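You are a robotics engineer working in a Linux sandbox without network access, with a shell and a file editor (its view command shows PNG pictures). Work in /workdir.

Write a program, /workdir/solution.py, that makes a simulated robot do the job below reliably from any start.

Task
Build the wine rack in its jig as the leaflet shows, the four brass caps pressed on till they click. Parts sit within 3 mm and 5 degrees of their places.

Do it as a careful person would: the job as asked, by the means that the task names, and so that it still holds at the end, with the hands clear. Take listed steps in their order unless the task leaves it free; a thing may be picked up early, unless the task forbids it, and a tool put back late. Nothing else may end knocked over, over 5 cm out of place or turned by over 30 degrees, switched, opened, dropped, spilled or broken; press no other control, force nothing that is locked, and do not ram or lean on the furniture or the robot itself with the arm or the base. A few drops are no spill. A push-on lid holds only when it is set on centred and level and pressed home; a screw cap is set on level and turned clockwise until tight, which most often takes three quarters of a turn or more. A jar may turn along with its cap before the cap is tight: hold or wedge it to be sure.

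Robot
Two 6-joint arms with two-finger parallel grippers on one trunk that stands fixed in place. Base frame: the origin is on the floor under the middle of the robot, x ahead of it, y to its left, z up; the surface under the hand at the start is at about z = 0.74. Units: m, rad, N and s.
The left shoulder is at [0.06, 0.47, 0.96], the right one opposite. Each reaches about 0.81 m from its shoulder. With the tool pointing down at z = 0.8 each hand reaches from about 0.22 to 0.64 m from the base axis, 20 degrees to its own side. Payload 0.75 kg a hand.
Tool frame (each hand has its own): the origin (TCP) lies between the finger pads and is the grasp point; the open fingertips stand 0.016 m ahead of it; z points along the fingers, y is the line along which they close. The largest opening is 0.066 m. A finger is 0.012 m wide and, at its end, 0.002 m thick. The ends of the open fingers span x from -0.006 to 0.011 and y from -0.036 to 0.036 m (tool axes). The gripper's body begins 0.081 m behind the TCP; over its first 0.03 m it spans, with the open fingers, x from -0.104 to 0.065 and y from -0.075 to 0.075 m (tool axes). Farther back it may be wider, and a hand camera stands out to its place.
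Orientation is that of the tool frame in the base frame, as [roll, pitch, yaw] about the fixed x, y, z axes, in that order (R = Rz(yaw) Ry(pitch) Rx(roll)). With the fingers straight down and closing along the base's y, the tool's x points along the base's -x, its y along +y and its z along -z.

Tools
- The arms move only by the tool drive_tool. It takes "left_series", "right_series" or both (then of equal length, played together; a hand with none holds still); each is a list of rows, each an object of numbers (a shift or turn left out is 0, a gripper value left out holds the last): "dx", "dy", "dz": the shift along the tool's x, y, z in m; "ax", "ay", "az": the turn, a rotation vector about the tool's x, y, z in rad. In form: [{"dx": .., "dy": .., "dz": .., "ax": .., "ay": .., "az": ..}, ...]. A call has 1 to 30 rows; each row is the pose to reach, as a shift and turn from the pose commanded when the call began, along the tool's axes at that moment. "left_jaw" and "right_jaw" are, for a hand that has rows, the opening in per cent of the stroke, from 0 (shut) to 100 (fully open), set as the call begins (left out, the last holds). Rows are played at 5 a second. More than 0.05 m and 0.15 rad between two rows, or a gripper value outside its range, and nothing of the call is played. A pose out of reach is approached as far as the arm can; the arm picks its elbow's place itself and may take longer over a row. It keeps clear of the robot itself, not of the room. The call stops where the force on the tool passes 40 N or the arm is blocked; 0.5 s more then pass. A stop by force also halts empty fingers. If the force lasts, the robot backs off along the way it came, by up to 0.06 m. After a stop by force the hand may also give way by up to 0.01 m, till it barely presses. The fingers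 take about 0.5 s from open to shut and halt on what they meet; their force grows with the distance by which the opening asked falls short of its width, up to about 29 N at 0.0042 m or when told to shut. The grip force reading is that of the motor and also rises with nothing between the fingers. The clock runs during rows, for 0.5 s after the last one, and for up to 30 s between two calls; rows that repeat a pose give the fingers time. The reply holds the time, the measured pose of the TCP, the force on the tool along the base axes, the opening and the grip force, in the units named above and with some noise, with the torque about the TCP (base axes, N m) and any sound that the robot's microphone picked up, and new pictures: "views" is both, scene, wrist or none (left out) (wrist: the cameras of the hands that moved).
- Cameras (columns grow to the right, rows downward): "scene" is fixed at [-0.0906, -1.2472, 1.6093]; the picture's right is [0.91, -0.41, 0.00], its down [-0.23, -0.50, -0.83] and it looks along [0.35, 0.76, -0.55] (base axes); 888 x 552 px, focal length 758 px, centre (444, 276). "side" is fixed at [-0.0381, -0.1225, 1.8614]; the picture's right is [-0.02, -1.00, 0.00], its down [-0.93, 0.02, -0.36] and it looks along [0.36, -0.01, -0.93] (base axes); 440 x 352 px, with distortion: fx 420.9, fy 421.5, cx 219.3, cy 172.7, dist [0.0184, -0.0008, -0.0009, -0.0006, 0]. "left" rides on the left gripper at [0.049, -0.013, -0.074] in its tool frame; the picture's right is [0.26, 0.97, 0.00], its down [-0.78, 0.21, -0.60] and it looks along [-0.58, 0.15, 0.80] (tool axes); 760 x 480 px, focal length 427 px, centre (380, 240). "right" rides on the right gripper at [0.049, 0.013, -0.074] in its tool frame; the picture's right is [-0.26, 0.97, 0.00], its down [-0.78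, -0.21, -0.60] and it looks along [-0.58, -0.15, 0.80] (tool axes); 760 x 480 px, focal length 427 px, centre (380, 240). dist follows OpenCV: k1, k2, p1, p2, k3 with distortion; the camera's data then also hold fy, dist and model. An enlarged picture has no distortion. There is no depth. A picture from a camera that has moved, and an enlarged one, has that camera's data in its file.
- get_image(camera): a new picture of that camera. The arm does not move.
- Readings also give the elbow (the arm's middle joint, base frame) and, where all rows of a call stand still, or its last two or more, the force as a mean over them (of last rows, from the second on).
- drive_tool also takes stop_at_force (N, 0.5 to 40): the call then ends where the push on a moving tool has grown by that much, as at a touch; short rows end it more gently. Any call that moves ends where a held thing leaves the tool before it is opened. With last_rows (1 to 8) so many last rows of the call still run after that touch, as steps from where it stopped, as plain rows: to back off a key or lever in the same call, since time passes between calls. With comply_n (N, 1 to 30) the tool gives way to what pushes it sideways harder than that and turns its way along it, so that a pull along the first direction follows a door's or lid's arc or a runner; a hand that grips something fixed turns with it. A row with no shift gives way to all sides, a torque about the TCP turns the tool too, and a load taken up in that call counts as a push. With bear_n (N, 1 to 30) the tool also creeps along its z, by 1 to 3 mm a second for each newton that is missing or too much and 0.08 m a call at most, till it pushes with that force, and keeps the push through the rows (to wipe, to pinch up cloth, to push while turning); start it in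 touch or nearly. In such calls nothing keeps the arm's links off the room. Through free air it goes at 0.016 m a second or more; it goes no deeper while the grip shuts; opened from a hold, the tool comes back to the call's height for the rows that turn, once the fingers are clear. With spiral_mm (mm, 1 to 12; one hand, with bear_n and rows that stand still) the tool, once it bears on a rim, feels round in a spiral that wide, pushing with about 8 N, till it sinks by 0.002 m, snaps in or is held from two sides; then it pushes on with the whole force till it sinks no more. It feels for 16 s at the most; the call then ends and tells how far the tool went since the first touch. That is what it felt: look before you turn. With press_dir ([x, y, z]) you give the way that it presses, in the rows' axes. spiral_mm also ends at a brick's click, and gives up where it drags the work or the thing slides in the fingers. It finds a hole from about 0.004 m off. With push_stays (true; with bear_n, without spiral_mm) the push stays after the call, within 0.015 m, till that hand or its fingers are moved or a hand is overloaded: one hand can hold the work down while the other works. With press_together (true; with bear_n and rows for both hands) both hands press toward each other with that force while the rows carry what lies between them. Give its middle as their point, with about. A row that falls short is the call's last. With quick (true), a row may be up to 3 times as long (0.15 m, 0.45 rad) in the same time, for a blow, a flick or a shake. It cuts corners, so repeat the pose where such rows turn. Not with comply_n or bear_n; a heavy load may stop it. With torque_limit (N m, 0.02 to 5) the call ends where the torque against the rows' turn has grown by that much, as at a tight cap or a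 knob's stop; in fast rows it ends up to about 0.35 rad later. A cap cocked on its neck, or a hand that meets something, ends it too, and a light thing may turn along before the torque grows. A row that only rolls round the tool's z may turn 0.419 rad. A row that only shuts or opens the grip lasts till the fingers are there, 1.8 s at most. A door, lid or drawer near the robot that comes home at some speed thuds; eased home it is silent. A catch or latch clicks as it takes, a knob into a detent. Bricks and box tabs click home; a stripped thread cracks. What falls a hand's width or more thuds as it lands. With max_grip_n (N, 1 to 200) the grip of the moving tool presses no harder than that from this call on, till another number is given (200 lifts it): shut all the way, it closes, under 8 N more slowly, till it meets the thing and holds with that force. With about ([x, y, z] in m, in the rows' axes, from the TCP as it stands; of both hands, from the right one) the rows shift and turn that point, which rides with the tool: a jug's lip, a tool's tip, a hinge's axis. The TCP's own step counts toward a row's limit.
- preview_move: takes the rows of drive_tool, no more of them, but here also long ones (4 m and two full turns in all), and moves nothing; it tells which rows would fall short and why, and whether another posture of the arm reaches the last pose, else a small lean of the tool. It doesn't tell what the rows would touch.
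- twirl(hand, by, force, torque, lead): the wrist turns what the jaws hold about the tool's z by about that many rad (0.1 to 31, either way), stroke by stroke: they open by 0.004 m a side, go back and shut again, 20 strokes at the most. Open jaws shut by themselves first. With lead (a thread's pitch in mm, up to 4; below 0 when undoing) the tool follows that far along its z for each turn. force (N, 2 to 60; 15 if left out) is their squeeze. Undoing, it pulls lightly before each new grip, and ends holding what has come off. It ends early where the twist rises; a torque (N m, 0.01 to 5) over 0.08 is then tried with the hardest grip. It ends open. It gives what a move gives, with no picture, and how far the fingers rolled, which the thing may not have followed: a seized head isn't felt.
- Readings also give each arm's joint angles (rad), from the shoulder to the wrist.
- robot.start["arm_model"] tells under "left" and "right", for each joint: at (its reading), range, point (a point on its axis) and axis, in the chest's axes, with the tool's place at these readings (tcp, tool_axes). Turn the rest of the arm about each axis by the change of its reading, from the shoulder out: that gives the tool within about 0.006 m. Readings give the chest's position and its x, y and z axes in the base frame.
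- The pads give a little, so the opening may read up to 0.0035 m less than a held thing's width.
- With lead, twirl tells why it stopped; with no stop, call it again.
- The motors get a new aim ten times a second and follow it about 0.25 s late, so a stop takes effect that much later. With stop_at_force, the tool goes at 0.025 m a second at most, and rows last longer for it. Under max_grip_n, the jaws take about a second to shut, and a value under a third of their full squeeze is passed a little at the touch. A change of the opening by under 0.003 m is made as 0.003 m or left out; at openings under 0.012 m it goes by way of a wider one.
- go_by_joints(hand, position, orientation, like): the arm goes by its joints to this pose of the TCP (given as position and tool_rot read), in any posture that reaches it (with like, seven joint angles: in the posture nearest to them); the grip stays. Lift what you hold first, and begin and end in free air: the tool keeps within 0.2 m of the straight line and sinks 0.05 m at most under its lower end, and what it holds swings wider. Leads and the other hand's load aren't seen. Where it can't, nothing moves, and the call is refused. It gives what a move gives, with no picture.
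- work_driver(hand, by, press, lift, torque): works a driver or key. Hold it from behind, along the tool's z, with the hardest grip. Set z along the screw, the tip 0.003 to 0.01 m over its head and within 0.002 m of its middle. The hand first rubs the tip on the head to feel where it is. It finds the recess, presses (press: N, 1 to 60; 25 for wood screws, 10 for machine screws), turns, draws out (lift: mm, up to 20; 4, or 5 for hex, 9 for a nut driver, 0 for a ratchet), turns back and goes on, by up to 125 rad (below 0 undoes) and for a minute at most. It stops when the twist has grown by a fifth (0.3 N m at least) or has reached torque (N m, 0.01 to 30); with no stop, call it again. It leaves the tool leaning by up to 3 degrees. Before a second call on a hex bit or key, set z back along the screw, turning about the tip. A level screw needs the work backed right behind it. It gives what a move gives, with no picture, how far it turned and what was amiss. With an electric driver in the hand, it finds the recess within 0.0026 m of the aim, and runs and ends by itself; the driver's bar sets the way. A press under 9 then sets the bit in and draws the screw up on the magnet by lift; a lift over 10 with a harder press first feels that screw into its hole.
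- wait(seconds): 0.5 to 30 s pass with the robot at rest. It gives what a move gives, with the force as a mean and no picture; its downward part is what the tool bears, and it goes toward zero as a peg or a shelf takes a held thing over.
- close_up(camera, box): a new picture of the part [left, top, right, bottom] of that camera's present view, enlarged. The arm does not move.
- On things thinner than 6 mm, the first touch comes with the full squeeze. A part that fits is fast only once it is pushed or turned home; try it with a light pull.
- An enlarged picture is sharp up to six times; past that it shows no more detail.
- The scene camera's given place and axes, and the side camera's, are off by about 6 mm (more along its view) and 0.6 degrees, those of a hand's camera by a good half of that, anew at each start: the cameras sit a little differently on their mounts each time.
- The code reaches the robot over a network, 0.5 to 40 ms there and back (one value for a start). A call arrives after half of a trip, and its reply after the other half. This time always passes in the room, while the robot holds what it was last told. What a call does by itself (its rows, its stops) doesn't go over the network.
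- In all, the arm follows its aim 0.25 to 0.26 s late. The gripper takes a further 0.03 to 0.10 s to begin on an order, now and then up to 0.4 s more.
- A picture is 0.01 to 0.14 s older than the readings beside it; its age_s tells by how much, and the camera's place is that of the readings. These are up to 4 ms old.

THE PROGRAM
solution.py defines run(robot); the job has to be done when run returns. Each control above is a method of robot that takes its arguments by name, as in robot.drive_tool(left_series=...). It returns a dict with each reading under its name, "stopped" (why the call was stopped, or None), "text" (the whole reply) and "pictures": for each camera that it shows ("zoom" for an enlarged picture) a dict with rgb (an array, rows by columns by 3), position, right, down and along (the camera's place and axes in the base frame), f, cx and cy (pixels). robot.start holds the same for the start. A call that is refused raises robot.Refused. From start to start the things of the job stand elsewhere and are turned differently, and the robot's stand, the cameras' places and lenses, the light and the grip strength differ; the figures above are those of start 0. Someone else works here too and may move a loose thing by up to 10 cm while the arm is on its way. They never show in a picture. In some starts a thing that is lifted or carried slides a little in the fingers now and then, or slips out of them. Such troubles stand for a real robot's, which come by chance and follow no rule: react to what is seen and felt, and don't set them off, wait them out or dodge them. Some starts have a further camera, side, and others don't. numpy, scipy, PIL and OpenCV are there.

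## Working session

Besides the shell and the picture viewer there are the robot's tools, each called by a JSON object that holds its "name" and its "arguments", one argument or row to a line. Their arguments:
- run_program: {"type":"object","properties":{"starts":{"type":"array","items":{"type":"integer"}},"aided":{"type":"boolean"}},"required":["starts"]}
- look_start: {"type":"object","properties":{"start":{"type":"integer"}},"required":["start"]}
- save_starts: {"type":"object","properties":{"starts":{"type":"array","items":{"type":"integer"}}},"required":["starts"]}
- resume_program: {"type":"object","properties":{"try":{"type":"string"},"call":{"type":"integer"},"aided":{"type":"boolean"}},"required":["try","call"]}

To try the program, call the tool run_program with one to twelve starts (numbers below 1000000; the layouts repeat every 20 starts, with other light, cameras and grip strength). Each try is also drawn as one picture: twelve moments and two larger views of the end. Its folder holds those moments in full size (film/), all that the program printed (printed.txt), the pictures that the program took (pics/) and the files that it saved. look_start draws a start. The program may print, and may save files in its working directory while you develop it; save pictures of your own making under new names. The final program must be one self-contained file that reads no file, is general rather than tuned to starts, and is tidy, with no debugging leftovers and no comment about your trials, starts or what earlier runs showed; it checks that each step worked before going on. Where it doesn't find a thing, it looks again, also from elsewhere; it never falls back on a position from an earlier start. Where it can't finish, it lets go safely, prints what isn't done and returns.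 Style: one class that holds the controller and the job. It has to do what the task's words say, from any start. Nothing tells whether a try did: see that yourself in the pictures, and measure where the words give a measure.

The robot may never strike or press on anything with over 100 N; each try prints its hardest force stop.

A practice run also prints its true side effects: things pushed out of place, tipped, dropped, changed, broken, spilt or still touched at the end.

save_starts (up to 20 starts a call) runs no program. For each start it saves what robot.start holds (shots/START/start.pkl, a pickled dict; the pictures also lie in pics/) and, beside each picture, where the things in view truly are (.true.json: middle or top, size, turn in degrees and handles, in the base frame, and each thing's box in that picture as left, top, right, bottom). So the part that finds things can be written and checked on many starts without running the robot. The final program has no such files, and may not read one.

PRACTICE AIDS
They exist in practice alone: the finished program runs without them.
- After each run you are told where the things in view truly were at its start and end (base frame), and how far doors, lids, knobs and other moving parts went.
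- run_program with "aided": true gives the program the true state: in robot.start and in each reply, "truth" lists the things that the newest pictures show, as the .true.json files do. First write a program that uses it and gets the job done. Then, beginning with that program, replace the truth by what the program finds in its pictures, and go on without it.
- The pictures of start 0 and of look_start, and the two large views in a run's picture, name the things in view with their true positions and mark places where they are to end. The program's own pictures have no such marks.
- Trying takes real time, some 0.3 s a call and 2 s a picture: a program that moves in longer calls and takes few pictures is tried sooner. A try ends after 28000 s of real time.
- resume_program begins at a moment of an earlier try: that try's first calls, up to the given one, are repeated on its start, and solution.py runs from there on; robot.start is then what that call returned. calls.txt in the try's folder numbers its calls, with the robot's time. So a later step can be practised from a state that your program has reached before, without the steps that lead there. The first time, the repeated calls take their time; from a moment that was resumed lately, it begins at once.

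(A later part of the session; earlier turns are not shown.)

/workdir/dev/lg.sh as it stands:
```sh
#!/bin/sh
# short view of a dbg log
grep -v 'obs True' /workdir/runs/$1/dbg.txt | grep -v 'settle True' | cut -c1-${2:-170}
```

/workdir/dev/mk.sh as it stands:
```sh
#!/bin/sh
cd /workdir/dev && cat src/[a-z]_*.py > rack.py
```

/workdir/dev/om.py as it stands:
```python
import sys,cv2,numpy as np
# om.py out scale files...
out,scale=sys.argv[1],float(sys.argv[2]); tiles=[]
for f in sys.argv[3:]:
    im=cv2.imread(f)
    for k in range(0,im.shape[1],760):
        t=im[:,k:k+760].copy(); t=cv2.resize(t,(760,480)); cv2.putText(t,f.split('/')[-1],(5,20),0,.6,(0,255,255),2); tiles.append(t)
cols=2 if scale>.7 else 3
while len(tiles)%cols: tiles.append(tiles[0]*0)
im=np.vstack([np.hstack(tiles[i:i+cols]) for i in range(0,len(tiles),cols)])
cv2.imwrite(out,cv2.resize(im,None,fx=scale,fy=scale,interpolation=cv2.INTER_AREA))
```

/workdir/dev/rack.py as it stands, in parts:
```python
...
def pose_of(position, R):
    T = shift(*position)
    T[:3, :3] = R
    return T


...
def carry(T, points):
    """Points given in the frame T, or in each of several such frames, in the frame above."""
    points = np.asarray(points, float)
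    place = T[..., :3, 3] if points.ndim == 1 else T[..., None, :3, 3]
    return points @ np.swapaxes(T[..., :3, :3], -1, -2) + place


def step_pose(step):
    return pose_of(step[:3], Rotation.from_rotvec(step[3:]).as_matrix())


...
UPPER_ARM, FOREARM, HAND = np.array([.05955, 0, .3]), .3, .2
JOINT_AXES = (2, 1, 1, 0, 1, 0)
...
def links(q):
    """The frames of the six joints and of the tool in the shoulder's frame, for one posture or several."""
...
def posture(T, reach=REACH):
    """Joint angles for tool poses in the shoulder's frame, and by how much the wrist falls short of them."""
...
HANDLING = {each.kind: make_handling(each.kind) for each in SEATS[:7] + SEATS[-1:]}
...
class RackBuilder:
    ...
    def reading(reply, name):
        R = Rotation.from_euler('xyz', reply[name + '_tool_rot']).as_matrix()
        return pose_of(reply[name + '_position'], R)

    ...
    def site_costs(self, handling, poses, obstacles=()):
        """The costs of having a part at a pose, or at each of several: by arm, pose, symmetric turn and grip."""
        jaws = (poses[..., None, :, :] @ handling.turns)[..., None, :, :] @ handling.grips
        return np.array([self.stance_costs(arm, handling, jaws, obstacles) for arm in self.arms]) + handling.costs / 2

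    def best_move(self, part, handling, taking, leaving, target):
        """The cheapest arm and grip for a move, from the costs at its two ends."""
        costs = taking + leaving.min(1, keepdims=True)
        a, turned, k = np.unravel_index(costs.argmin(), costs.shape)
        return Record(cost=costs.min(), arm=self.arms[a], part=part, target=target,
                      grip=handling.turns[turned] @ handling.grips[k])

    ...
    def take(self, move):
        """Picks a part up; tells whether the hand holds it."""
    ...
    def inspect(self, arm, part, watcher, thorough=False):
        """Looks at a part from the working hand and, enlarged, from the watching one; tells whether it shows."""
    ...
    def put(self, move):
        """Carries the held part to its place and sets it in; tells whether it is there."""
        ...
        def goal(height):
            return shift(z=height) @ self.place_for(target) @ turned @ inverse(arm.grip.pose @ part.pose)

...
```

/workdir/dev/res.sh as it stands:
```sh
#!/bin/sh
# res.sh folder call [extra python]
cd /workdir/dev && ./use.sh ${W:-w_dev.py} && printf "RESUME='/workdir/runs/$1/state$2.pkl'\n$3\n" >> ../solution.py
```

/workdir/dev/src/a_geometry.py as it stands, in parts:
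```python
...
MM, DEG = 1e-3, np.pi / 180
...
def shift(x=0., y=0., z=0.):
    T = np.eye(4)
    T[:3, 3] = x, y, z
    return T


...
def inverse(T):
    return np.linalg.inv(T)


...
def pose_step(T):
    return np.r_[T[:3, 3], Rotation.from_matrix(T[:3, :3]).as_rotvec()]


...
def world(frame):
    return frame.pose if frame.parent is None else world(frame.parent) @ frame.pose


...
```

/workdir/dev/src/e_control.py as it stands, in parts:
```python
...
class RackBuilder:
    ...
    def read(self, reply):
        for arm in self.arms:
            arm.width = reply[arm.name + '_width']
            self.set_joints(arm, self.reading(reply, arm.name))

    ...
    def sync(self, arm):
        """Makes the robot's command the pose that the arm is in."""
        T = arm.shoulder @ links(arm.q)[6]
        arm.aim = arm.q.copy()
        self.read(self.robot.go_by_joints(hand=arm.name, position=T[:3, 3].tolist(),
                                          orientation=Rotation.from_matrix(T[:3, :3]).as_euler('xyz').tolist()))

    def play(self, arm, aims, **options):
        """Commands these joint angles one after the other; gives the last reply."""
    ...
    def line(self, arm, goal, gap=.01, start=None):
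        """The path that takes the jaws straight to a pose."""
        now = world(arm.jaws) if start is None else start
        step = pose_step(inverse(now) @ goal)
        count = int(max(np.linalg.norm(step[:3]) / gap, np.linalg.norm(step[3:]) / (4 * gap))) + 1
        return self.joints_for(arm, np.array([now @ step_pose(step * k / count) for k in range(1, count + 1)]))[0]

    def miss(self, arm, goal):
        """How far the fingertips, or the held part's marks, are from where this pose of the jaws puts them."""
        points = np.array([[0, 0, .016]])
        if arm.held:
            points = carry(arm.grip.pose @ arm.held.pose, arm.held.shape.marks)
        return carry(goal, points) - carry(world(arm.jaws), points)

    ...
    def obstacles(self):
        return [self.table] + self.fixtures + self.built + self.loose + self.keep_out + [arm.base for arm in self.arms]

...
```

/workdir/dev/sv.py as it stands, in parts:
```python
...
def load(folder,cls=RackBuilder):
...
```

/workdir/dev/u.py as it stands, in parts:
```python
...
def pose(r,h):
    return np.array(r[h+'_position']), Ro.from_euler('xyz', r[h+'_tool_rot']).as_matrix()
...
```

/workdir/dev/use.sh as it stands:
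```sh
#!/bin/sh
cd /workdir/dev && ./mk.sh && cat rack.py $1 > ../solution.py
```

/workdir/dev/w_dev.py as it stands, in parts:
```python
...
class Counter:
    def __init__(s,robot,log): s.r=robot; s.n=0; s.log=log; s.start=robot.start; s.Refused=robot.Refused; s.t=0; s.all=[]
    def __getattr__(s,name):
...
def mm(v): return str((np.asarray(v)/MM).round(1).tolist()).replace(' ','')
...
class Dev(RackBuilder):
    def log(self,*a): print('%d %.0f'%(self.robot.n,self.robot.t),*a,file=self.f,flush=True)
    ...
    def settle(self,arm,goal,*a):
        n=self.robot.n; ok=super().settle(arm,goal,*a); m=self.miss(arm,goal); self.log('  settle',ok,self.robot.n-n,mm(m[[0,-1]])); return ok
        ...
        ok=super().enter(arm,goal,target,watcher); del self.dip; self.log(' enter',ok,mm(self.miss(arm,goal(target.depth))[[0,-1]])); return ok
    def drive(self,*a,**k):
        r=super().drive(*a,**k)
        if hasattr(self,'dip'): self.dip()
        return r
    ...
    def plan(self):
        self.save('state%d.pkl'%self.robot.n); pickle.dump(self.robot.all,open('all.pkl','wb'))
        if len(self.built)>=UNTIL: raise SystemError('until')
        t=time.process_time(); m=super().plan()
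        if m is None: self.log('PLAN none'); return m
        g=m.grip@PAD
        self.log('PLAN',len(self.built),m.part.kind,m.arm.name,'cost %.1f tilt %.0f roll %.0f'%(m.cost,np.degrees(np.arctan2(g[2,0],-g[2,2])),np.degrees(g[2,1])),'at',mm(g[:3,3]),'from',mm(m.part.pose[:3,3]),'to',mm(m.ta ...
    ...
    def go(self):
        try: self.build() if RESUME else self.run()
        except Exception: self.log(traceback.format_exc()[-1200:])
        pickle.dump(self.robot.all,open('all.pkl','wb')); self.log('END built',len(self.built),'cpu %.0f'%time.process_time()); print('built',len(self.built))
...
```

```bash
cd /workdir/runs; ../dev/lg.sh 015_start2
```

```text
363 0 PLAN 7 post left cost 0.2 tilt 36 roll 0 at [0.0,0.0,50.0] from [183.0,125.0,14.1] to [-104.0,104.0,18.0] 3.5s
371 600  take True width 18.6
374 611  watcher True [-123.7,-62.1,191.7] 0.1s
380 614   dip [[-0.1,-0.1,-6.4],[0.3,-0.4,-6.4]]
381 617   dip [[-0.1,-0.1,4.9],[-0.1,-0.1,4.9]]
383 617  enter True [[-0.4,0.0,4.9],[-0.4,0.0,4.9]]
386 620  lower True [[0.4,0.3,-1.2],[0.3,0.2,-1.2]]
390 626  release True [[0.1,-0.8,0.8],[0.3,-0.9,0.8]]
390 626 PLAN 8 post left cost 0.8 tilt 54 roll 0 at [0.0,0.0,94.0] from [182.9,25.2,13.6] to [104.0,-104.0,18.0] 1.9s
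400 654   settle False 3 [[0.7,-2.2,5.1],[0.7,-2.2,5.1]]
401 656  take False width 29.5
401 656 PLAN 8 post left cost 0.8 tilt 54 roll 0 at [0.0,0.0,94.0] from [182.9,25.0,13.6] to [104.0,-104.0,18.0] 1.8s
411 670  take True width 18.7
413 677  watcher True [-106.2,-88.6,196.9] 0.2s
419 680   dip [[-0.2,-1.4,-4.7],[-0.5,-1.2,-4.7]]
420 683   dip [[-1.9,0.9,-0.6],[-0.6,0.2,-0.5]]
421 684   dip [[1.0,0.6,6.1],[1.2,0.3,6.1]]
423 684  enter True [[-0.1,0.9,6.0],[0.1,1.4,6.0]]
426 687  lower True [[-0.2,0.7,-1.4],[0.2,0.6,-1.4]]
430 692  release True [[0.5,-0.8,1.2],[0.3,-0.3,1.2]]
430 692 PLAN 9 post left cost 0.1 tilt -18 roll 0 at [-0.0,0.0,49.3] from [182.9,174.9,14.0] to [104.0,104.0,18.0] 0.8s
440 713  take True width 18.7
442 720  watcher True [-78.0,-239.8,142.2] 0.2s
448 724   dip [[-0.1,0.1,-5.4],[-0.3,0.0,-5.4]]
449 726   dip [[0.5,-0.8,5.6],[0.6,-0.6,5.6]]
451 726  enter True [[0.3,-1.0,5.7],[0.2,-0.8,5.7]]
454 729  lower True [[0.2,-0.5,-0.5],[0.5,-0.5,-0.5]]
458 734  release True [[0.1,0.3,0.5],[-0.0,0.7,0.5]]
458 734 PLAN 10 rail right cost 0.2 tilt 36 roll 0 at [20.0,0.0,1.0] from [-71.0,-348.3,0.6] to [104.0,0.0,132.0] 1.1s
467 750  take True width 19.1
474 774  watcher True [-179.6,16.5,171.0] 0.3s
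478 778   settle False 2 [[-0.4,0.3,8.3],[0.1,0.3,7.8]]
480 778   dip [[-1.7,0.8,0.1],[0.0,0.7,3.3]]
481 780   dip [[0.1,0.4,4.7],[-0.2,0.4,4.7]]
483 780  enter False [[0.1,1.1,0.4],[-0.2,1.0,8.2]]
486 784   dip [[0.9,1.4,-9.8],[-0.5,1.2,-1.6]]
487 787   dip [[-0.1,-0.1,-1.5],[-0.5,-0.1,0.2]]
488 788   dip [[-1.8,-0.8,-1.2],[-0.6,-0.8,0.5]]
489 790   dip [[-0.6,-1.3,-1.9],[-0.1,-1.3,0.9]]
490 792   dip [[-0.3,-0.3,-1.7],[-0.3,-0.3,1.1]]
491 794   dip [[0.1,0.7,-1.2],[0.5,0.6,1.2]]
491 794  enter False [[0.1,0.7,-1.2],[0.5,0.6,1.2]]
494 795   dip [[-1.1,2.5,-5.8],[-0.6,2.5,-7.4]]
495 797   dip [[0.5,1.4,7.6],[-0.0,1.4,6.3]]
497 797  enter True [[0.5,0.4,7.7],[0.1,0.4,6.5]]
500 801  lower True [[0.6,0.3,0.0],[-0.5,0.3,-0.7]]
504 806  release True [[-0.4,-0.1,0.1],[1.2,-0.0,0.5]]
504 806 PLAN 11 rail left cost 0.0 tilt 6 roll 0 at [-20.0,0.0,-0.5] from [-94.1,271.9,0.2] to [-104.0,0.0,132.0] 0.8s
513 824  take True width 19.1
518 844  watcher True [-192.0,-79.4,121.7] 0.7s
524 848   dip [[-0.1,0.4,-6.2],[-0.0,0.4,-6.3]]
525 850   dip [[-0.3,-0.2,5.0],[-0.1,-0.2,5.0]]
527 850  enter True [[0.0,-0.3,4.9],[-0.1,-0.3,5.1]]
530 854  lower True [[-0.1,-0.4,-0.3],[0.2,-0.4,0.3]]
534 859  release True [[-0.0,-0.2,0.1],[0.0,-0.2,-0.0]]
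534 859 PLAN 12 cross left cost 0.1 tilt 6 roll 0 at [20.0,-0.0,-0.5] from [-19.4,323.7,-0.3] to [0.0,104.0,132.0] 1.2s
545 881  take True width 19.2
548 893  watcher True [-196.1,-158.2,143.1] 0.4s
554 896   dip [[-0.4,1.0,-5.8],[-0.4,1.6,-6.5]]
555 900   dip [[0.6,-0.6,5.8],[0.6,0.6,6.1]]
557 900  enter True [[0.6,-0.5,5.9],[0.6,0.4,5.9]]
560 903  lower True [[0.5,-0.4,0.1],[0.5,0.4,-0.6]]
564 908  release True [[-0.1,0.3,-0.1],[-0.1,0.3,0.3]]
564 908 PLAN 13 cross right cost 0.0 tilt 6 roll 0 at [-20.0,0.0,-0.5] from [-6.6,-301.2,0.2] to [0.0,-104.0,132.0] 0.4s
572 922  take True width 19.2
577 940  watcher True [99.7,191.4,191.1] 0.4s
582 942   dip [[-0.5,-0.2,-4.9],[-0.5,-0.6,-4.9]]
583 945   dip [[-0.6,-0.5,5.7],[-0.6,-0.0,5.9]]
585 945  enter True [[-1.0,-0.3,5.7],[-1.0,-0.1,5.8]]
588 949  lower True [[-0.3,-0.4,-0.6],[-0.3,0.6,-0.7]]
592 954  release True [[0.6,-0.5,0.0],[0.6,-0.4,-0.2]]
592 954 PLAN 14 middle right cost 0.1 tilt 24 roll 0 at [-20.0,0.0,0.6] from [80.9,-301.2,-0.2] to [0.0,0.0,132.0] 0.7s
603 973  take True width 19.2
609 1000  watcher True [67.0,165.8,161.4] 0.3s
615 1004   dip [[0.8,-0.2,-3.0],[0.8,1.2,-1.8]]
616 1008   dip [[0.4,0.4,5.1],[0.4,0.8,5.4]]
618 1008  enter True [[0.1,0.3,4.9],[0.1,-0.7,5.5]]
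621 1011  lower True [[-0.1,0.1,-0.4],[-0.1,0.1,-0.1]]
625 1017  release True [[-0.0,-0.3,-0.2],[-0.0,0.0,-0.0]]
625 1017 PLAN 15 key right cost 0.1 tilt 12 roll 0 at [-20.0,0.0,-0.1] from [121.2,-282.6,-0.1] to [0.0,0.0,132.0] 0.4s
636 1044  take True width 19.2
640 1059  watcher True [-204.2,44.4,118.9] 0.4s
645 1061   dip [[0.0,0.2,-5.2],[0.2,0.2,-5.3]]
646 1064   dip [[-1.5,-1.0,1.3],[-2.0,-1.0,-0.0]]
647 1065   dip [[2.2,1.8,6.1],[1.3,1.8,6.9]]
649 1065  enter True [[0.4,0.3,6.1],[0.6,0.3,5.7]]
652 1068  lower True [[0.0,0.2,-0.7],[0.5,0.2,-1.3]]
656 1073  release True [[0.1,-0.8,-0.0],[-0.4,-0.8,0.0]]
656 1073 Traceback (most recent call last):
  File "solution.py", line 1575, in go
    try: self.build() if RESUME else self.run()
         ~~~~~~~~~~^^
  File "solution.py", line 1471, in build
    move = self.plan()
  File "solution.py", line 1559, in plan
    if len(self.built)>=UNTIL: raise SystemError('until')
                               ^^^^^^^^^^^^^^^^^^^^^^^^^^
SystemError: until

656 1073 END built 16 cpu 96
```

View /workdir/runs/015_start2/film.png

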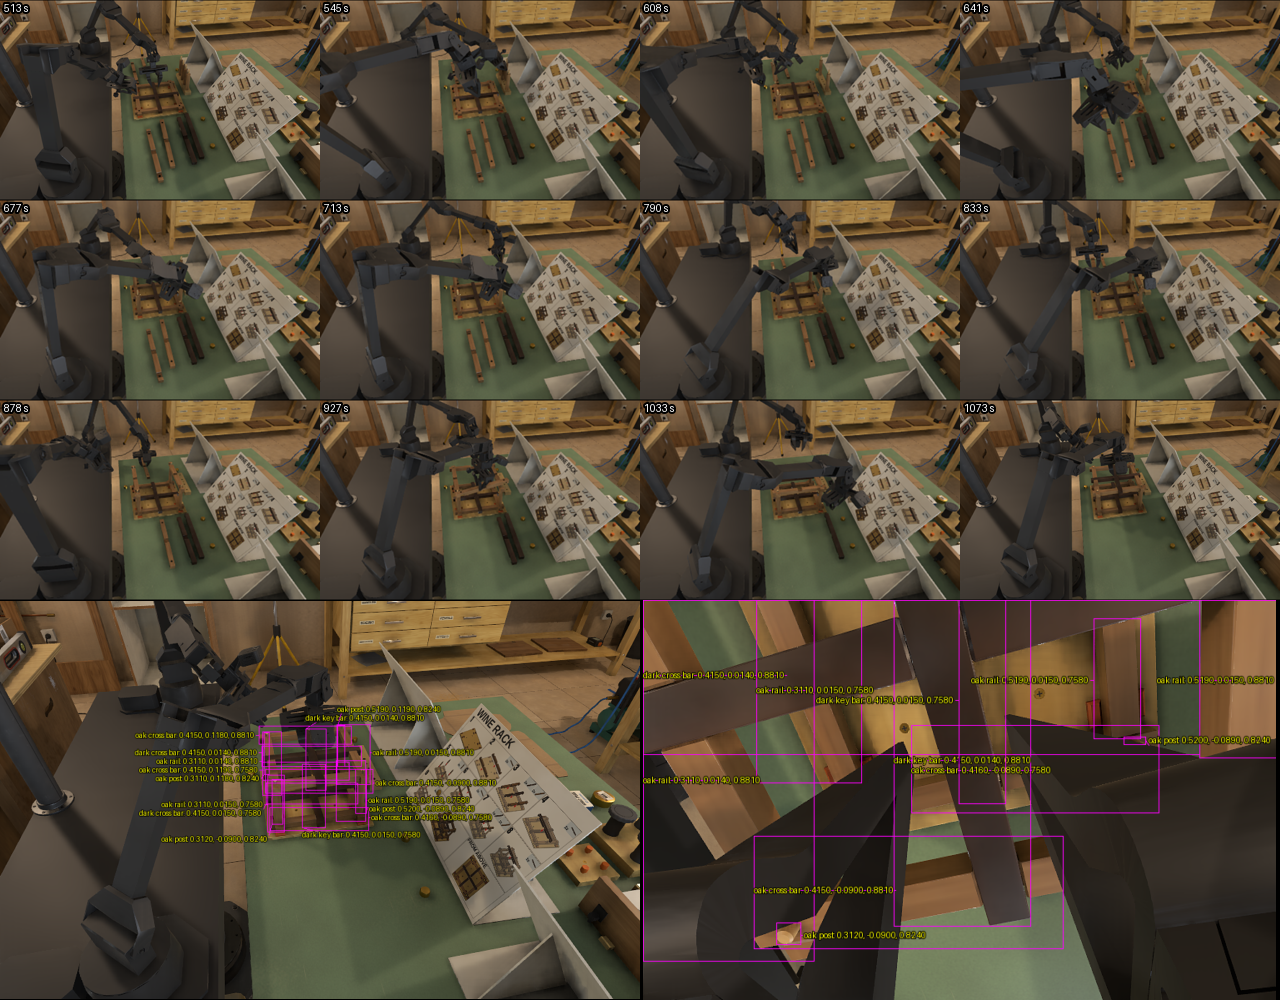

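```bash
cd /workdir/dev
python3 - <<'EOF'
s=open('w_dev.py').read()
s=s.replace("""    def drive(self,*a,**k):
        r=super().drive(*a,**k)
""","""    def drive(self,arm,path,learning=True,**k):
        q0,f0=arm.q.copy(),arm.friction.copy()
        r=super().drive(arm,path,learning,**k)
        self.robot.drives.append((self.robot.n,arm.name,q0,np.array(path),f0,arm.q.copy(),learning,bool(arm.held),None if arm.aim is None else arm.aim.copy()))
""").replace("s.all=[]","s.all=[]; s.drives=[]").replace("pickle.dump(self.robot.all,open('all.pkl','wb'))","pickle.dump(self.robot.all,open('all.pkl','wb')); pickle.dump(self.robot.drives,open('drives.pkl','wb'))")
open('w_dev.py','w').write(s)
EOF
cat w_dev.py > w_x.py; cat >> w_x.py <<'EOF'
class X(Dev):
    def enter(self,arm,goal,target,watcher):
        def rep(tag,r):
            self.log(tag,mm(self.miss(arm,goal(0))[0]),(pose_step(inverse(goal(0))@world(arm.jaws))[3:]/DEG).round(1),r[arm.name+'_contact_force'],r[arm.name+'_width'],r['text'].split('\n')[-1][:80] if 'chest axes' not in r['text'].split('\n')[-1] else '')
        self.settle(arm,goal(target.depth+3*MM),.6*MM,4)
        k=len(self.built)
        for h in (5,3,1) if k%2 else (5,3,1,-2,-6,-10,-15,-20,-26,-32,-40):
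            r=self.drive(arm,self.line(arm,goal(h*MM),5*MM),False); rep('h %d'%h,r)
            if 'click' in r['text'].lower() or r['stopped']: break
        if k%2:
            for f in (6,12,18,24,30):
                down=(world(arm.jaws)[:3,:3].T@[0,0,-1]).tolist()
                r=self.play(arm,[arm.q if arm.aim is None else arm.aim]*10,bear_n=f,press_dir=down); rep('bear %d'%f,r); self.log(r['text'][:0],[l for l in r['text'].split('\n') if not l.startswith(('left','right','chest','time'))])
                if 'click' in r['text'].lower() or r['stopped']: break
            self.sync(arm)
        self.inspect(arm,arm.held,watcher,True); rep('seen',r)
        r=self.drive(arm,self.line(arm,world(arm.jaws)),False); rep('relaxed',r)
        return True
    def lower(self,*a): return True
def run(robot): X(robot).go()
EOF
W=w_x.py ./res.sh 015_start2 656
```

```text
(no output)
```

{"name": "resume_program", "arguments": {
  "try": "015_start2",
  "call": 656
}}

```text
start 2: the program ran to its end; ended at 1096 s after 14 calls; force stops 0; side effects: wine button4 is still touched; picture: runs/016_start2/film.png
truly, at the start (base frame, m): oak rail middle [0.254, 0.346, 0.749], turned -92.0 degrees; oak rail middle [0.343, -0.333, 0.749], turned -87.0 degrees; oak cross bar middle [0.451, -0.259, 0.749], turned -89.0 degrees; oak cross bar middle [0.395, 0.339, 0.749], turned -87.0 degrees; dark cross bar middle [0.496, 0.304, 0.749], turned -91.0 degrees; dark key bar middle [0.536, -0.267, 0.749], turned -92.0 degrees; oak rail middle [0.321, 0.286, 0.749], turned -87.0 degrees; oak rail middle [0.272, -0.294, 0.749], turned -92.0 degrees; oak cross bar middle [0.408, -0.285, 0.749], turned -91.0 degrees; oak cross bar middle [0.449, 0.318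, 0.749], turned -89.0 degrees; dark cross bar middle [0.496, -0.285, 0.749], turned -90.0 degrees; dark key bar middle [0.551, 0.313, 0.749], turned -94.0 degrees; oak post middle [0.598, 0.19, 0.819], turned 90.0 degrees; oak post middle [0.598, 0.14, 0.819], turned 90.0 degrees; oak post middle [0.598, 0.09, 0.819], turned 90.0 degrees; oak post middle [0.598, 0.04, 0.819], turned 90.0 degrees
truly, at the end (base frame, m): oak rail middle [0.311, 0.015, 0.758], turned -90.0 degrees; oak rail middle [0.521, 0.017, 0.844], turned 91.0 degrees; oak cross bar middle [0.415, -0.089, 0.758], turned -180.0 degrees; oak cross bar middle [0.422, 0.121, 0.807], turned 174.0 degrees; dark cross bar middle [0.415, 0.015, 0.758], turned 0.0 degrees; dark key bar middle [0.528, -0.282, 0.749], turned -94.0 degrees; oak rail middle [0.312, 0.03, 0.846], turned 90.0 degrees; oak rail middle [0.519, 0.015, 0.758], turned 90.0 degrees; oak cross bar middle [0.43, -0.167, 0.75], turned -167.0 degrees; oak cross bar middle [0.415, 0.119, 0.758], turned -180.0 degrees; dark cross bar middle [0.408, 0.063, 0.839], turned -162.0 degrees; dark key bar middle [0.416, 0.015, 0.758], turned -90.0 degrees; oak post middle [0.564, 0.037, 0.75], turned 0.0 degrees; oak post middle [0.395, 0.195, 0.751], turned 124.0 degrees; oak post middle [0.312, -0.078, 0.825], turned -33.0 degrees; oak post middle [0.52, -0.082, 0.825], turned 79.0 degrees
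built 16
```

```bash
cd /workdir/runs; cut -c1-190 016_start2/dbg.txt | grep -v 'settle True'
```

```text
656 0 PLAN 16 cap right cost 0.0 tilt 6 roll 0 at [-0.0,0.0,7.5] from [182.3,-360.1,-8.3] to [-104.0,-104.0,141.0] 2.2s
659 1080   obs True r 0.3mm 0.02d part [0.2,1.0,-0.1] [-0.0, 0.0, -0.3]  [sup 0.51 part 36/72 fill 0.89] 0.2s
665 1087   obs True r 0.0mm 0.00d part [0.5,-0.4,-1.2] [0.1, -2.1, -0.1]  [sup 0.64 part 53/84 fill 0.92] 0.2s
665 1087  take True width 21.1
668 1096  watcher True [-145.2,149.2,120.0] 0.3s
670 1096   obs False r 0.0mm 0.00d l 0.0mm 0.00d part [-0.0,0.0,0.0] [-0.0, -0.0, -0.0]  3.4s
670 1096 Traceback (most recent call last):
  File "solution.py", line 1577, in go
    try: self.build() if RESUME else self.run()
         ~~~~~~~~~~^^
  File "solution.py", line 1477, in build
    raise RuntimeError('a step failed')
RuntimeError: a step failed

670 1096 END built 16 cpu 9
```

```bash
cd /workdir/runs; ls 016_start2/film | head -20; python3 ../dev/om.py ../dev/m1.png .66 016_start2/film/$(ls 016_start2/film | head -1) 016_start2/o0670.jpg; sed -n '328,334p;360,366p;654,660p' 016_start2/calls.txt | tr '\n' ';'; echo;  sed -n '328,334p;360,366p;654,660p' 015_start2/calls.txt | tr '\n' ';'
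```

```text
00_581s.png
01_613s.png
02_648s.png
03_683s.png
04_720s.png
05_761s.png
06_847s.png
07_892s.png
08_941s.png
09_992s.png
10_1048s.png
11_1096s.png
328 513.3 s drive_tool;329 513.4 s get_image;330 513.4 s close_up;331 525.4 s drive_tool;332 529.9 s drive_tool;333 531.8 s drive_tool;334 531.8 s get_image;360 578.5 s drive_tool;361 580.8 s drive_tool;362 580.8 s get_image;363 580.9 s close_up;364 589.0 s drive_tool;365 592.9 s drive_tool;366 592.9 s get_image;654 1072.3 s drive_tool;655 1072.3 s get_image;656 1072.4 s close_up;657 1079.2 s drive_tool;658 1079.9 s drive_tool;659 1080.0 s get_image;660 1081.6 s drive_tool;
328 513.3 s drive_tool;329 513.4 s get_image;330 513.4 s close_up;331 525.4 s drive_tool;332 529.9 s drive_tool;333 531.8 s drive_tool;334 531.8 s get_image;360 578.5 s drive_tool;361 580.8 s drive_tool;362 580.8 s get_image;363 580.9 s close_up;364 589.0 s drive_tool;365 592.9 s drive_tool;366 592.9 s get_image;654 1072.6 s drive_tool;655 1072.6 s get_image;656 1072.7 s close_up;
```

View /workdir/dev/m1.png

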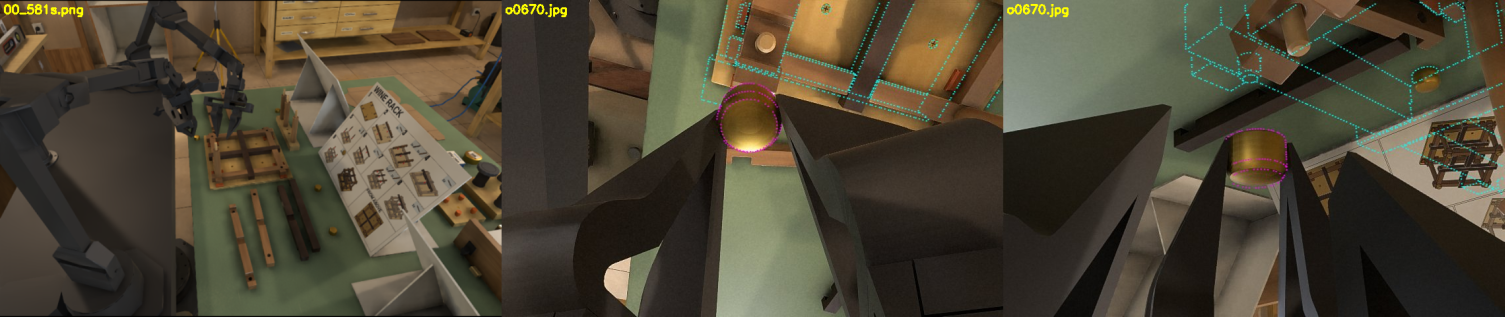

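```bash
cd /workdir/dev
python3 - <<'EOF'
s=open('w_x.py').read()
s=s.replace("k=len(self.built)\n","k=self.k\n")
s=s.replace("    def lower(self,*a): return True\n","""    def lower(self,*a): return True
    def place_for(self,target): return self.post.pose@shift(z=123*MM)
    def build(self):
        posts=[p for p in self.loose if p.kind=='post']; caps=[p for p in self.loose if p.kind=='cap']; h=HANDLING['cap']
        for self.k,self.post in enumerate(posts):
            self.post.pose=shift(*self.post.pose[:3,3])
            t=Record(kind='cap',pose=self.place_for(None),depth=8*MM)
            obs=self.obstacles()
            m=min([self.best_move(c,h,self.site_costs(h,c.pose,[o for o in obs if o is not c]),self.site_costs(h,t.pose,obs),t) for c in caps],key=lambda m:m.cost)
            self.log('MOVE',m.cost,m.arm.name)
            if m.cost>50: continue
            caps.remove(m.part)
            if (self.take(m) or self.take(m)): self.put(m)
            if m.arm.held: break
""")
open('w_x.py','w').write(s)
EOF
./use.sh w_x.py
```

```text
(no output)
```

{"name": "run_program", "arguments": {
  "starts": [1,3]
}}

```text
start 1: the program ran to its end; ended at 188 s after 106 calls; force stops 0; side effects: none; picture: runs/017_start1/film.png
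truly, at the start (base frame, m): oak rail middle [0.315, 0.161, 0.749], turned -94.0 degrees; oak rail middle [0.397, -0.435, 0.749], turned -88.0 degrees; oak cross bar middle [0.484, -0.424, 0.749], turned -88.0 degrees; oak cross bar middle [0.432, 0.197, 0.749], turned -92.0 degrees; dark cross bar middle [0.548, 0.226, 0.749], turned -83.0 degrees; dark key bar middle [0.649, -0.436, 0.749], turned -79.0 degrees; oak rail middle [0.376, 0.181, 0.749], turned -83.0 degrees; oak rail middle [0.315, -0.416, 0.749], turned -96.0 degrees; oak cross bar middle [0.438, -0.384, 0.749], turned -90.0 degrees; oak cross bar middle [0.488, 0.202, 0.749], turned -88.0 degrees; dark cross bar middle [0.554, -0.359, 0.749], turned -102.0 degrees; dark key bar middle [0.6, 0.213, 0.749], turned -91.0 degrees; oak post middle [0.648, 0.09, 0.819], turned 90.0 degrees; oak post middle [0.648, 0.04, 0.819], turned 90.0 degrees; oak post middle [0.648, -0.01, 0.819], turned 90.0 degrees; oak post middle [0.648, -0.06, 0.819], turned 90.0 degrees
truly, at the end (base frame, m): oak rail middle [0.315, 0.161, 0.749], turned -94.0 degrees; oak rail middle [0.397, -0.435, 0.749], turned -88.0 degrees; oak cross bar middle [0.484, -0.424, 0.749], turned -88.0 degrees; oak cross bar middle [0.432, 0.197, 0.749], turned -92.0 degrees; dark cross bar middle [0.548, 0.226, 0.749], turned -83.0 degrees; dark key bar middle [0.649, -0.436, 0.749], turned -79.0 degrees; oak rail middle [0.376, 0.181, 0.749], turned -83.0 degrees; oak rail middle [0.315, -0.416, 0.749], turned -96.0 degrees; oak cross bar middle [0.438, -0.384, 0.749], turned -90.0 degrees; oak cross bar middle [0.488, 0.202, 0.749], turned -88.0 degrees; dark cross bar middle [0.554, -0.359, 0.749], turned -102.0 degrees; dark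 key bar middle [0.6, 0.213, 0.749], turned -91.0 degrees; oak post middle [0.648, 0.09, 0.819], turned 90.0 degrees; oak post middle [0.648, 0.04, 0.819], turned 90.0 degrees; oak post middle [0.648, -0.01, 0.819], turned 91.0 degrees; oak post middle [0.642, -0.066, 0.82], turned 60.0 degrees
built 0

start 3: the program ran to its end; ended at 193 s after 108 calls; force stops 0; side effects: none; picture: runs/017_start3/film.png
truly, at the start (base frame, m): oak rail middle [0.332, 0.234, 0.749], turned -83.0 degrees; oak rail middle [0.378, -0.421, 0.749], turned -91.0 degrees; oak cross bar middle [0.481, -0.357, 0.749], turned -87.0 degrees; oak cross bar middle [0.448, 0.225, 0.749], turned -88.0 degrees; dark cross bar middle [0.544, 0.228, 0.749], turned -90.0 degrees; dark key bar middle [0.589, -0.411, 0.749], turned -90.0 degrees; oak rail middle [0.391, 0.217, 0.749], turned -87.0 degrees; oak rail middle [0.314, -0.398, 0.749], turned -94.0 degrees; oak cross bar middle [0.43, -0.36, 0.749], turned -86.0 degrees; oak cross bar middle [0.49, 0.199, 0.749], turned -89.0 degrees; dark cross bar middle [0.536, -0.403, 0.749], turned -89.0 degrees; dark key bar middle [0.639, 0.243, 0.749], turned -103.0 degrees; oak post middle [0.648, 0.09, 0.819], turned 90.0 degrees; oak post middle [0.648, 0.04, 0.819], turned 90.0 degrees; oak post middle [0.648, -0.01, 0.819], turned 90.0 degrees; oak post middle [0.648, -0.06, 0.819], turned 90.0 degrees
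truly, at the end (base frame, m): oak rail middle [0.332, 0.234, 0.749], turned -83.0 degrees; oak rail middle [0.378, -0.421, 0.749], turned -91.0 degrees; oak cross bar middle [0.481, -0.357, 0.749], turned -87.0 degrees; oak cross bar middle [0.448, 0.225, 0.749], turned -88.0 degrees; dark cross bar middle [0.544, 0.228, 0.749], turned -90.0 degrees; dark key bar middle [0.589, -0.411, 0.749], turned -90.0 degrees; oak rail middle [0.391, 0.217, 0.749], turned -87.0 degrees; oak rail middle [0.314, -0.398, 0.749], turned -94.0 degrees; oak cross bar middle [0.43, -0.36, 0.749], turned -86.0 degrees; oak cross bar middle [0.49, 0.199, 0.749], turned -89.0 degrees; dark cross bar middle [0.536, -0.403, 0.749], turned -89.0 degrees; dark key bar middle [0.639, 0.243, 0.749], turned -103.0 degrees; oak post middle [0.648, 0.09, 0.819], turned 90.0 degrees; oak post middle [0.648, 0.04, 0.819], turned 90.0 degrees; oak post middle [0.648, -0.01, 0.819], turned 89.0 degrees; oak post middle [0.648, -0.06, 0.819], turned 82.0 degrees
built 1
```

```bash
cd /workdir/runs; for s in 1 3; do cut -c1-190 017_start$s/dbg.txt | grep -v 'settle True' | grep -v 'obs True'; done
```

```text
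15 24   obs False l 0.0mm 0.00d  0.0s
27 45   obs False r 0.0mm 0.00d  0.0s
29 48 survey {'rail': 0, 'cross': 0, 'middle': 0, 'key': 0, 'post': 0, 'cap': 0}
29 48 MOVE inf left
29 48 MOVE inf left
29 48 MOVE 1.5703573858778235 right
39 86  take True width 20.5
42 96  watcher True [29.5,204.9,115.5] 0.2s
46 100   settle False 2 [[-0.5,2.0,5.7],[-0.5,2.0,5.7]]
52 106   settle False 4 [[4.4,3.9,3.2],[4.4,3.9,3.2]]
53 107 h 5 [3.8,3.6,-7.7] [0.1 0.1 0.2] [-20.6, -18.4, 0.0] 0.0203 
54 108 h 3 [4.9,2.1,-6.3] [-0.2  0.  -0.1] [-21.1, -18.9, -0.3] 0.0203 
55 110 h 1 [4.1,3.6,-1.4] [ 0.1 -0.2  0.3] [-18.4, -17.3, -0.6] 0.0203 
56 111 h -2 [2.9,1.4,-0.8] [-0.3 -0.4 -0. ] [18.5, 15.8, 6.1] 0.0203 
57 112 h -6 [2.2,1.7,-0.6] [-0.  -0.4  0.2] [-20.2, -18.8, 1.4] 0.0203 
58 114 h -10 [0.6,-0.1,-0.3] [-0.3 -1.1 -0.4] [10.7, 10.3, 7.7] 0.0203 
59 116 h -15 [0.0,-0.4,-0.3] [-0.4 -1.3  0.3] [-18.9, -16.3, 4.3] 0.0203 
60 118 h -20 [-0.5,-1.0,-0.2] [-0.2 -1.9  0.2] [-16.6, -15.4, 5.9] 0.0203 
61 120 h -26 [-3.3,-3.5,0.4] [-0.5 -2.9  0.1] [-3.0, -2.7, 8.6] 0.0203 
62 122 h -32 [-4.1,-2.2,1.6] [-0.3 -3.   0.3] [16.3, 14.6, 12.3] 0.0203 heard: snap
63 125 h -40 [-6.4,-3.1,2.3] [-0.2 -3.8  0.4] [10.8, 9.3, 14.3] 0.0203 
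65 125 seen [-0.6,-0.6,-0.0] [-0.3  5.8  0.5] [10.8, 9.3, 14.3] 0.0203 
66 129 relaxed [1.7,1.6,-2.8] [-0.2  6.   0.4] [-19.1, -19.5, 0.5] 0.0203 
70 132   obs False r 0.0mm 0.00d l 0.0mm 0.00d part [0.0,0.0,0.0] [0.0, 0.0, 0.0]  [sup 0.55 part 27/130 fill 0.63] [sup 0.56 part 41/130 fill 0.81] [sup 0.57 part 49/128 fill 0.79] [sup 0.5
70 132  release False [[5.0,2.7,2.9],[5.0,2.7,2.9]]
70 132 MOVE 0.9253632414628339 right
79 149  take True width 20.3
80 153  watcher True [21.7,253.4,110.8] 0.1s
90 163   settle False 4 [[1.2,0.7,7.6],[1.2,0.7,7.6]]
91 164 h 5 [0.3,-0.1,-2.4] [ 0.1  0.2 -0.1] [-5.7, -5.0, -3.7] 0.0203 
92 165 h 3 [-0.3,-0.1,-2.2] [ 0.2 -0.1 -0.1] [20.9, 16.1, 1.8] 0.0203 
93 167 h 1 [0.0,0.2,-3.9] [ 0.1  0.1 -0. ] [-14.9, -11.1, -2.4] 0.0203 
94 169 bear 6 [-5.0,-2.7,-2.3] [-0.  -2.3  0.1] [-3.6, -0.9, 7.8] 0.0203 
94 169  []
95 172 bear 12 [-10.8,-2.8,-1.2] [-0.1 -4.2  0.2] [7.5, 5.9, 14.4] 0.0203 
95 172  []
96 174 bear 18 [-14.4,-4.4,1.6] [-0.2 -5.6  0.3] [1.0, 0.7, 18.1] 0.0203 heard: snap
96 174  ['heard: snap']
97 177 bear 24 [-18.9,-6.0,8.6] [-0.3 -7.6  0.6] [-1.2, -0.3, 24.8] 0.0195 
97 177  []
98 180 bear 30 [-25.0,-6.0,18.5] [-0.3 -9.8  0.8] [-4.1, -2.5, 31.3] 0.0177 
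98 180  []
101 180   obs False r 0.0mm 0.00d l 0.0mm 0.00d part [-0.0,0.0,0.0] [0.0, -0.0, 0.0]  [sup 0.48 part 8/70 fill 0.11] [sup 0.49 part 16/69 fill 0.44] [sup 0.49 part 43/107 fill 0.70] [sup 0.4
101 180 seen [-25.2,-6.6,17.5] [ -0.4 -10.    0.6] [-4.1, -2.5, 31.3] 0.0177 
102 185 relaxed [-25.1,-7.2,16.6] [ -0.3 -10.2   0.4] [5.3, 4.8, -1.4] 0.0177 
106 188   obs False r 0.0mm 0.00d l 0.0mm 0.00d part [0.0,0.0,0.0] [-0.0, -0.0, 0.0]  [sup 0.51 part 8/95 fill 0.35] [sup 0.51 part 10/101 fill 0.41] [sup 0.52 part 20/113 fill 0.29] [sup 0.
106 188  release False [[25.0,7.2,-16.6],[25.0,7.2,-16.6]]
106 188 END built 0 cpu 49
15 25   obs False l 0.0mm 0.00d  0.0s
27 46   obs False r 0.0mm 0.00d  0.1s
29 50 survey {'rail': 0, 'cross': 0, 'middle': 0, 'key': 0, 'post': 0, 'cap': 0}
29 50 MOVE inf left
29 50 MOVE inf left
29 50 MOVE 1.433833181486512 right
38 87  take True width 20.7
41 98  watcher True [34.9,204.5,112.6] 0.1s
45 102   settle False 2 [[1.0,1.8,9.4],[1.0,1.8,9.4]]
51 108   settle False 4 [[0.6,1.0,8.5],[0.6,1.0,8.5]]
52 109 h 5 [-0.4,0.3,-6.7] [-0.  -0.1 -0.1] [-9.8, -8.2, -2.0] 0.0207 
53 110 h 3 [0.7,-1.7,-7.2] [-0.1 -0.   0.1] [-5.3, -3.9, -0.2] 0.0207 
54 112 h 1 [-1.0,0.0,-2.5] [ 0.4 -0.4 -0.1] [22.2, 19.4, 3.5] 0.0207 
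55 113 h -2 [-1.3,-1.2,-1.2] [-0.2 -0.7  0.1] [16.6, 14.6, 1.1] 0.0206 
56 114 h -6 [-2.7,-0.5,-1.2] [ 0.1 -1.2 -0.1] [3.4, 1.6, 2.3] 0.0206 
57 116 h -10 [-1.4,-0.4,-1.1] [ 0.1 -1.   0.4] [-26.9, -23.6, -0.3] 0.0206 
58 117 h -15 [-1.9,-0.5,0.5] [ 0.1 -1.5  0.3] [-4.6, -5.7, 3.8] 0.0203 
59 119 h -20 [-2.0,-2.3,0.4] [-0.4 -1.8 -0.1] [-6.5, -4.7, 3.9] 0.0203 
60 121 h -26 [-4.9,-1.8,1.3] [-0.1 -2.2  0.1] [-12.5, -12.0, 5.9] 0.0202 
61 124 h -32 [-5.7,-1.9,3.2] [-0.2 -3.  -0.1] [-7.3, -6.3, 6.8] 0.0202 heard: snap
62 126 h -40 [-8.6,-4.7,4.0] [-0.2 -3.8  0.1] [22.1, 20.0, 12.2] 0.0202 
64 126   obs False r 0.0mm 0.00d l 0.0mm 0.00d part [-0.0,0.0,0.0] [0.0, -0.0, 0.0]  [sup 0.48 part 34/97 fill 0.76] [sup 0.47 part 32/95 fill 0.68] [sup 0.48 part 33/93 fill 0.75] [sup 0.47
64 126 seen [-8.6,-4.7,4.0] [-0.2 -3.8  0.1] [22.1, 20.0, 12.2] 0.0202 
65 130 relaxed [-9.7,-5.1,-2.1] [-0.4 -4.2 -0. ] [-26.2, -23.1, 0.1] 0.0202 
69 133  release True [[0.2,1.7,0.6],[0.2,1.7,0.6]]
69 133 MOVE 0.6423117426813919 right
80 152  take True width 20.9
82 158  watcher True [34.4,249.9,121.3] 0.2s
92 168   settle False 4 [[1.5,0.7,2.4],[1.5,0.7,2.4]]
93 170 h 5 [-0.2,0.4,-3.0] [0.1 0.2 0.2] [-9.3, -6.3, -4.6] 0.0209 
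94 171 h 3 [-0.9,-0.3,-4.1] [-0.  -0.1  0.1] [-10.2, -8.2, -3.0] 0.0209 
95 172 h 1 [-1.3,-0.3,-5.0] [-0.  -0.2 -0.3] [-18.9, -13.7, -2.8] 0.0209 
96 174 bear 6 [-6.7,-4.4,-2.6] [-0.1 -2.6  0.1] [5.2, 3.7, 9.0] 0.0209 
96 174  []
97 177 bear 12 [-10.5,-6.4,-0.7] [-0.2 -4.5  0.1] [9.7, 6.7, 14.5] 0.0209 
97 177  []
98 180 bear 18 [-13.0,-8.2,10.4] [-0.2 -5.5  0.2] [10.8, 7.6, 17.0] 0.0195 heard: snap
98 180  ['heard: snap']
99 182 bear 24 [-17.5,-11.4,16.4] [-0.3 -7.9  0.5] [9.0, 5.7, 24.7] 0.0172 
99 182  []
100 185 bear 30 [-22.5,-14.7,23.8] [ -0.3 -10.4   0.1] [5.6, 3.5, 32.3] 0.0161 
100 185  []
103 185   obs False r 0.0mm 0.00d l 0.0mm 0.00d part [0.0,-0.0,0.0] [-0.0, 0.0, 0.0]  [sup 0.49 part 7/57 fill 0.00] [sup 0.49 part 9/54 fill 0.00] [sup 0.48 part 5/82 fill 0.00] [sup 0.49 p
103 185 seen [-23.1,-14.8,23.1] [ -0.2 -10.8  -0.2] [5.6, 3.5, 32.3] 0.0161 
104 190 relaxed [-22.7,-14.8,22.2] [ -0.4 -10.3  -0.3] [-27.6, -22.7, -1.5] 0.0161 
108 193   obs False r 0.0mm 0.00d l 0.0mm 0.00d part [-0.0,-0.0,-0.0] [-0.0, -0.0, 0.0]  [sup 0.53 part 7/97 fill 0.02] [sup 0.53 part 8/101 fill 0.08] [sup 0.54 part 10/66 fill 0.00] [sup 0
108 193  release False [[22.8,14.6,-22.2],[22.8,14.6,-22.2]]
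108 193 END built 1 cpu 50
```

```bash
cd /workdir/dev; cat > a16.py <<'EOF'
import pickle,sys,glob
from rack import *
from plot import plot
np.set_printoptions(suppress=True,linewidth=200)
def rows_from_all(folder):
    """dead-reckon the commands from a log"""
    A=pickle.load(open(folder+'/all.pkl','rb')); out=[]
    aim={}; q={}
    import os
    for name in ('left','right'):
        sh=shift(.06,.47 if name=='left' else -.47,.96); cmd=None; qq=None
        for n,c,w,k,r,cams in A:
            if c=='go_by_joints' and k['hand']==name: cmd=inverse(sh)@pose_of(k['position'],Rotation.from_euler('xyz',k['orientation']).as_matrix())
            if name+'_position' not in r: continue
            qn=posture(inverse(sh)@RackBuilder.reading(r,name),.6057)[0]
            if name+'_series' in k and cmd is not None:
                P=np.array([cmd@step_pose(np.array([s[x] for x in ('dx','dy','dz','ax','ay','az')])) for s in k[name+'_series']]); cmd=P[-1]
                if r['stopped'] or 'bear_n' in k: cmd=None
                else: out.append((n,name,qq,posture(P,.6057)[0],qn,r[name+'_contact_force']))
            qq=qn
    return out
def moments(q):
    fr=links(q); ax=[T[:3,a] for T,a in zip(fr,JOINT_AXES)]
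    pts=[(1,carry(fr[1],UPPER_ARM*.6)),(2,fr[2][:3,3]),(3,carry(fr[3],[-.12,0,0])),(4,fr[4][:3,3]),(6,carry(fr[6],[0,0,-.11]))]
    return np.array([[np.cross(p-fr[j][:3,3],[0,0,-1])@ax[j]*(l>=j) for l,p in pts] for j in range(6)])
if __name__=='__main__':
  for f in sys.argv[1:]:
    D=pickle.load(open(f+'/drives.pkl','rb'))
    for j in (1,2,4):
      for n,name,q0,path,f0,q1,learn,held,aim in D:
        pass
    S={}
    for n,name,q0,path,f0,q1,learn,held,aim in D:
        if aim is None: continue
        q=q0; side=np.full(6,-1); run=np.zeros(6)
        for g in path:
            m=np.abs(g-q)>6e-4; s=np.where(m,g>q,side); run=np.where(s==side,run,0)+np.where(m,np.abs(g-q),0); side=s; q=np.where(m,g,q)
        M=moments(q1)
        for j in range(6):
            if side[j]>=0 and run[j]>.008 and (learn or side[1]==0): S.setdefault((name,j,side[j]),[]).append((M[j]@[1,.5,.5,.3,1.],(q[j]+f0[side[j],j]-q1[j])*1e3))
    for k in sorted(S):
        a=np.array(S[k])
        if len(a)>3 and k[1] in(1,2,3,4):
            A=np.c_[np.ones(len(a)),a[:,0]]; c=np.linalg.lstsq(A,a[:,1],rcond=None)[0]
            print(f[-7:],k[0],k[1],int(k[2]),len(a),'range',a[:,0].min().round(2),a[:,0].max().round(2),'coef',c.round(1),'sd',a[:,1].std().round(1),'->',(a[:,1]-A@c).std().round(1))
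EOF
python3 a16.py ../runs/017_start1 ../runs/017_start3; sed -n 1,30p plot.py
```

```text
_start1 left 1 0 5 range 0.27 1.27 coef [-21.8  -6.3] sd 6.9 -> 6.6
_start1 left 2 1 7 range 0.45 0.52 coef [ 28.9 -60.1] sd 6.6 -> 6.5
_start1 left 4 0 7 range -0.01 0.05 coef [ -3.1 -63.5] sd 3.1 -> 2.9
_start1 right 1 0 12 range 0.26 1.4 coef [-22.9 -18.2] sd 10.2 -> 8.5
_start1 right 1 1 14 range 0.68 1.4 coef [  8.9 -12.2] sd 7.5 -> 6.9
_start1 right 2 0 11 range 0.38 0.55 coef [-14.3  -0.5] sd 6.3 -> 6.3
_start1 right 2 1 18 range 0.38 0.55 coef [-13.4  30.9] sd 6.9 -> 6.7
_start1 right 3 0 10 range -0.02 0.03 coef [  -0.9 -348.8] sd 11.2 -> 8.5
_start1 right 3 1 11 range -0.04 0.03 coef [  2.6 -73.6] sd 4.1 -> 3.5
_start1 right 4 0 18 range -0.03 0.07 coef [ -2.8 -61.3] sd 8.0 -> 7.7
_start1 right 4 1 5 range 0.02 0.07 coef [  13.9 -218.8] sd 5.4 -> 3.6
_start3 left 1 1 4 range 0.77 1.32 coef [ 27.3 -36.7] sd 8.5 -> 3.1
_start3 left 2 1 7 range 0.46 0.53 coef [-33.3  76. ] sd 5.1 -> 4.8
_start3 left 3 0 4 range 0.03 0.07 coef [   3.3 -241.5] sd 3.6 -> 0.7
_start3 left 4 0 6 range 0.01 0.05 coef [ -5.  -85.9] sd 2.9 -> 2.5
_start3 right 1 0 9 range 0.25 1.39 coef [ -9.8 -33.1] sd 13.1 -> 6.2
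_start3 right 1 1 12 range 0.68 1.39 coef [  8.4 -13.3] sd 7.7 -> 7.2
_start3 right 2 0 11 range 0.39 0.55 coef [-25.7  23.6] sd 16.8 -> 16.7
_start3 right 2 1 17 range 0.39 0.55 coef [0.9 8.9] sd 8.0 -> 8.0
_start3 right 3 0 12 range -0.04 0.03 coef [  -7.  -125.3] sd 6.3 -> 5.4
_start3 right 3 1 10 range -0.04 0.03 coef [   2.3 -188.8] sd 7.2 -> 5.2
_start3 right 4 0 21 range -0.02 0.07 coef [  -4.3 -105. ] sd 5.6 -> 4.0
_start3 right 4 1 5 range -0.02 0.07 coef [   1.7 -181.8] sd 11.1 -> 8.5
import cv2,numpy as np
def plot(series,w=330,h=240,title='',xs=None):
    im=np.full((h,w,3),255,np.uint8); cols=[(0,0,0),(0,0,220),(220,0,0),(0,150,0),(0,160,220)]
    lo=min(np.min(s) for s in series); hi=max(np.max(s) for s in series); 
    st=10**np.floor(np.log10((hi-lo)/2+1e-9)); st*=5 if (hi-lo)/st>12 else 1
    Y=lambda v:(h-8-(np.asarray(v)-lo)/(hi-lo+1e-9)*(h-26)).astype(int)
    for g in np.arange(np.ceil(lo/st),hi/st+1e-6)*st: cv2.line(im,(0,int(Y(g))),(w,int(Y(g))),(225,)*3); cv2.putText(im,'%g'%round(g,4),(0,int(Y(g))),0,.33,(90,)*3)
    for s,c in zip(series,cols):
        p=np.c_[(20+np.arange(len(s))/max(len(s)-1,1)*(w-25)).astype(int),Y(s)]; cv2.polylines(im,[p.astype(np.int32)],False,c,1,cv2.LINE_AA)
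    cv2.putText(im,title,(30,12),0,.45,(0,0,0)); return im
```

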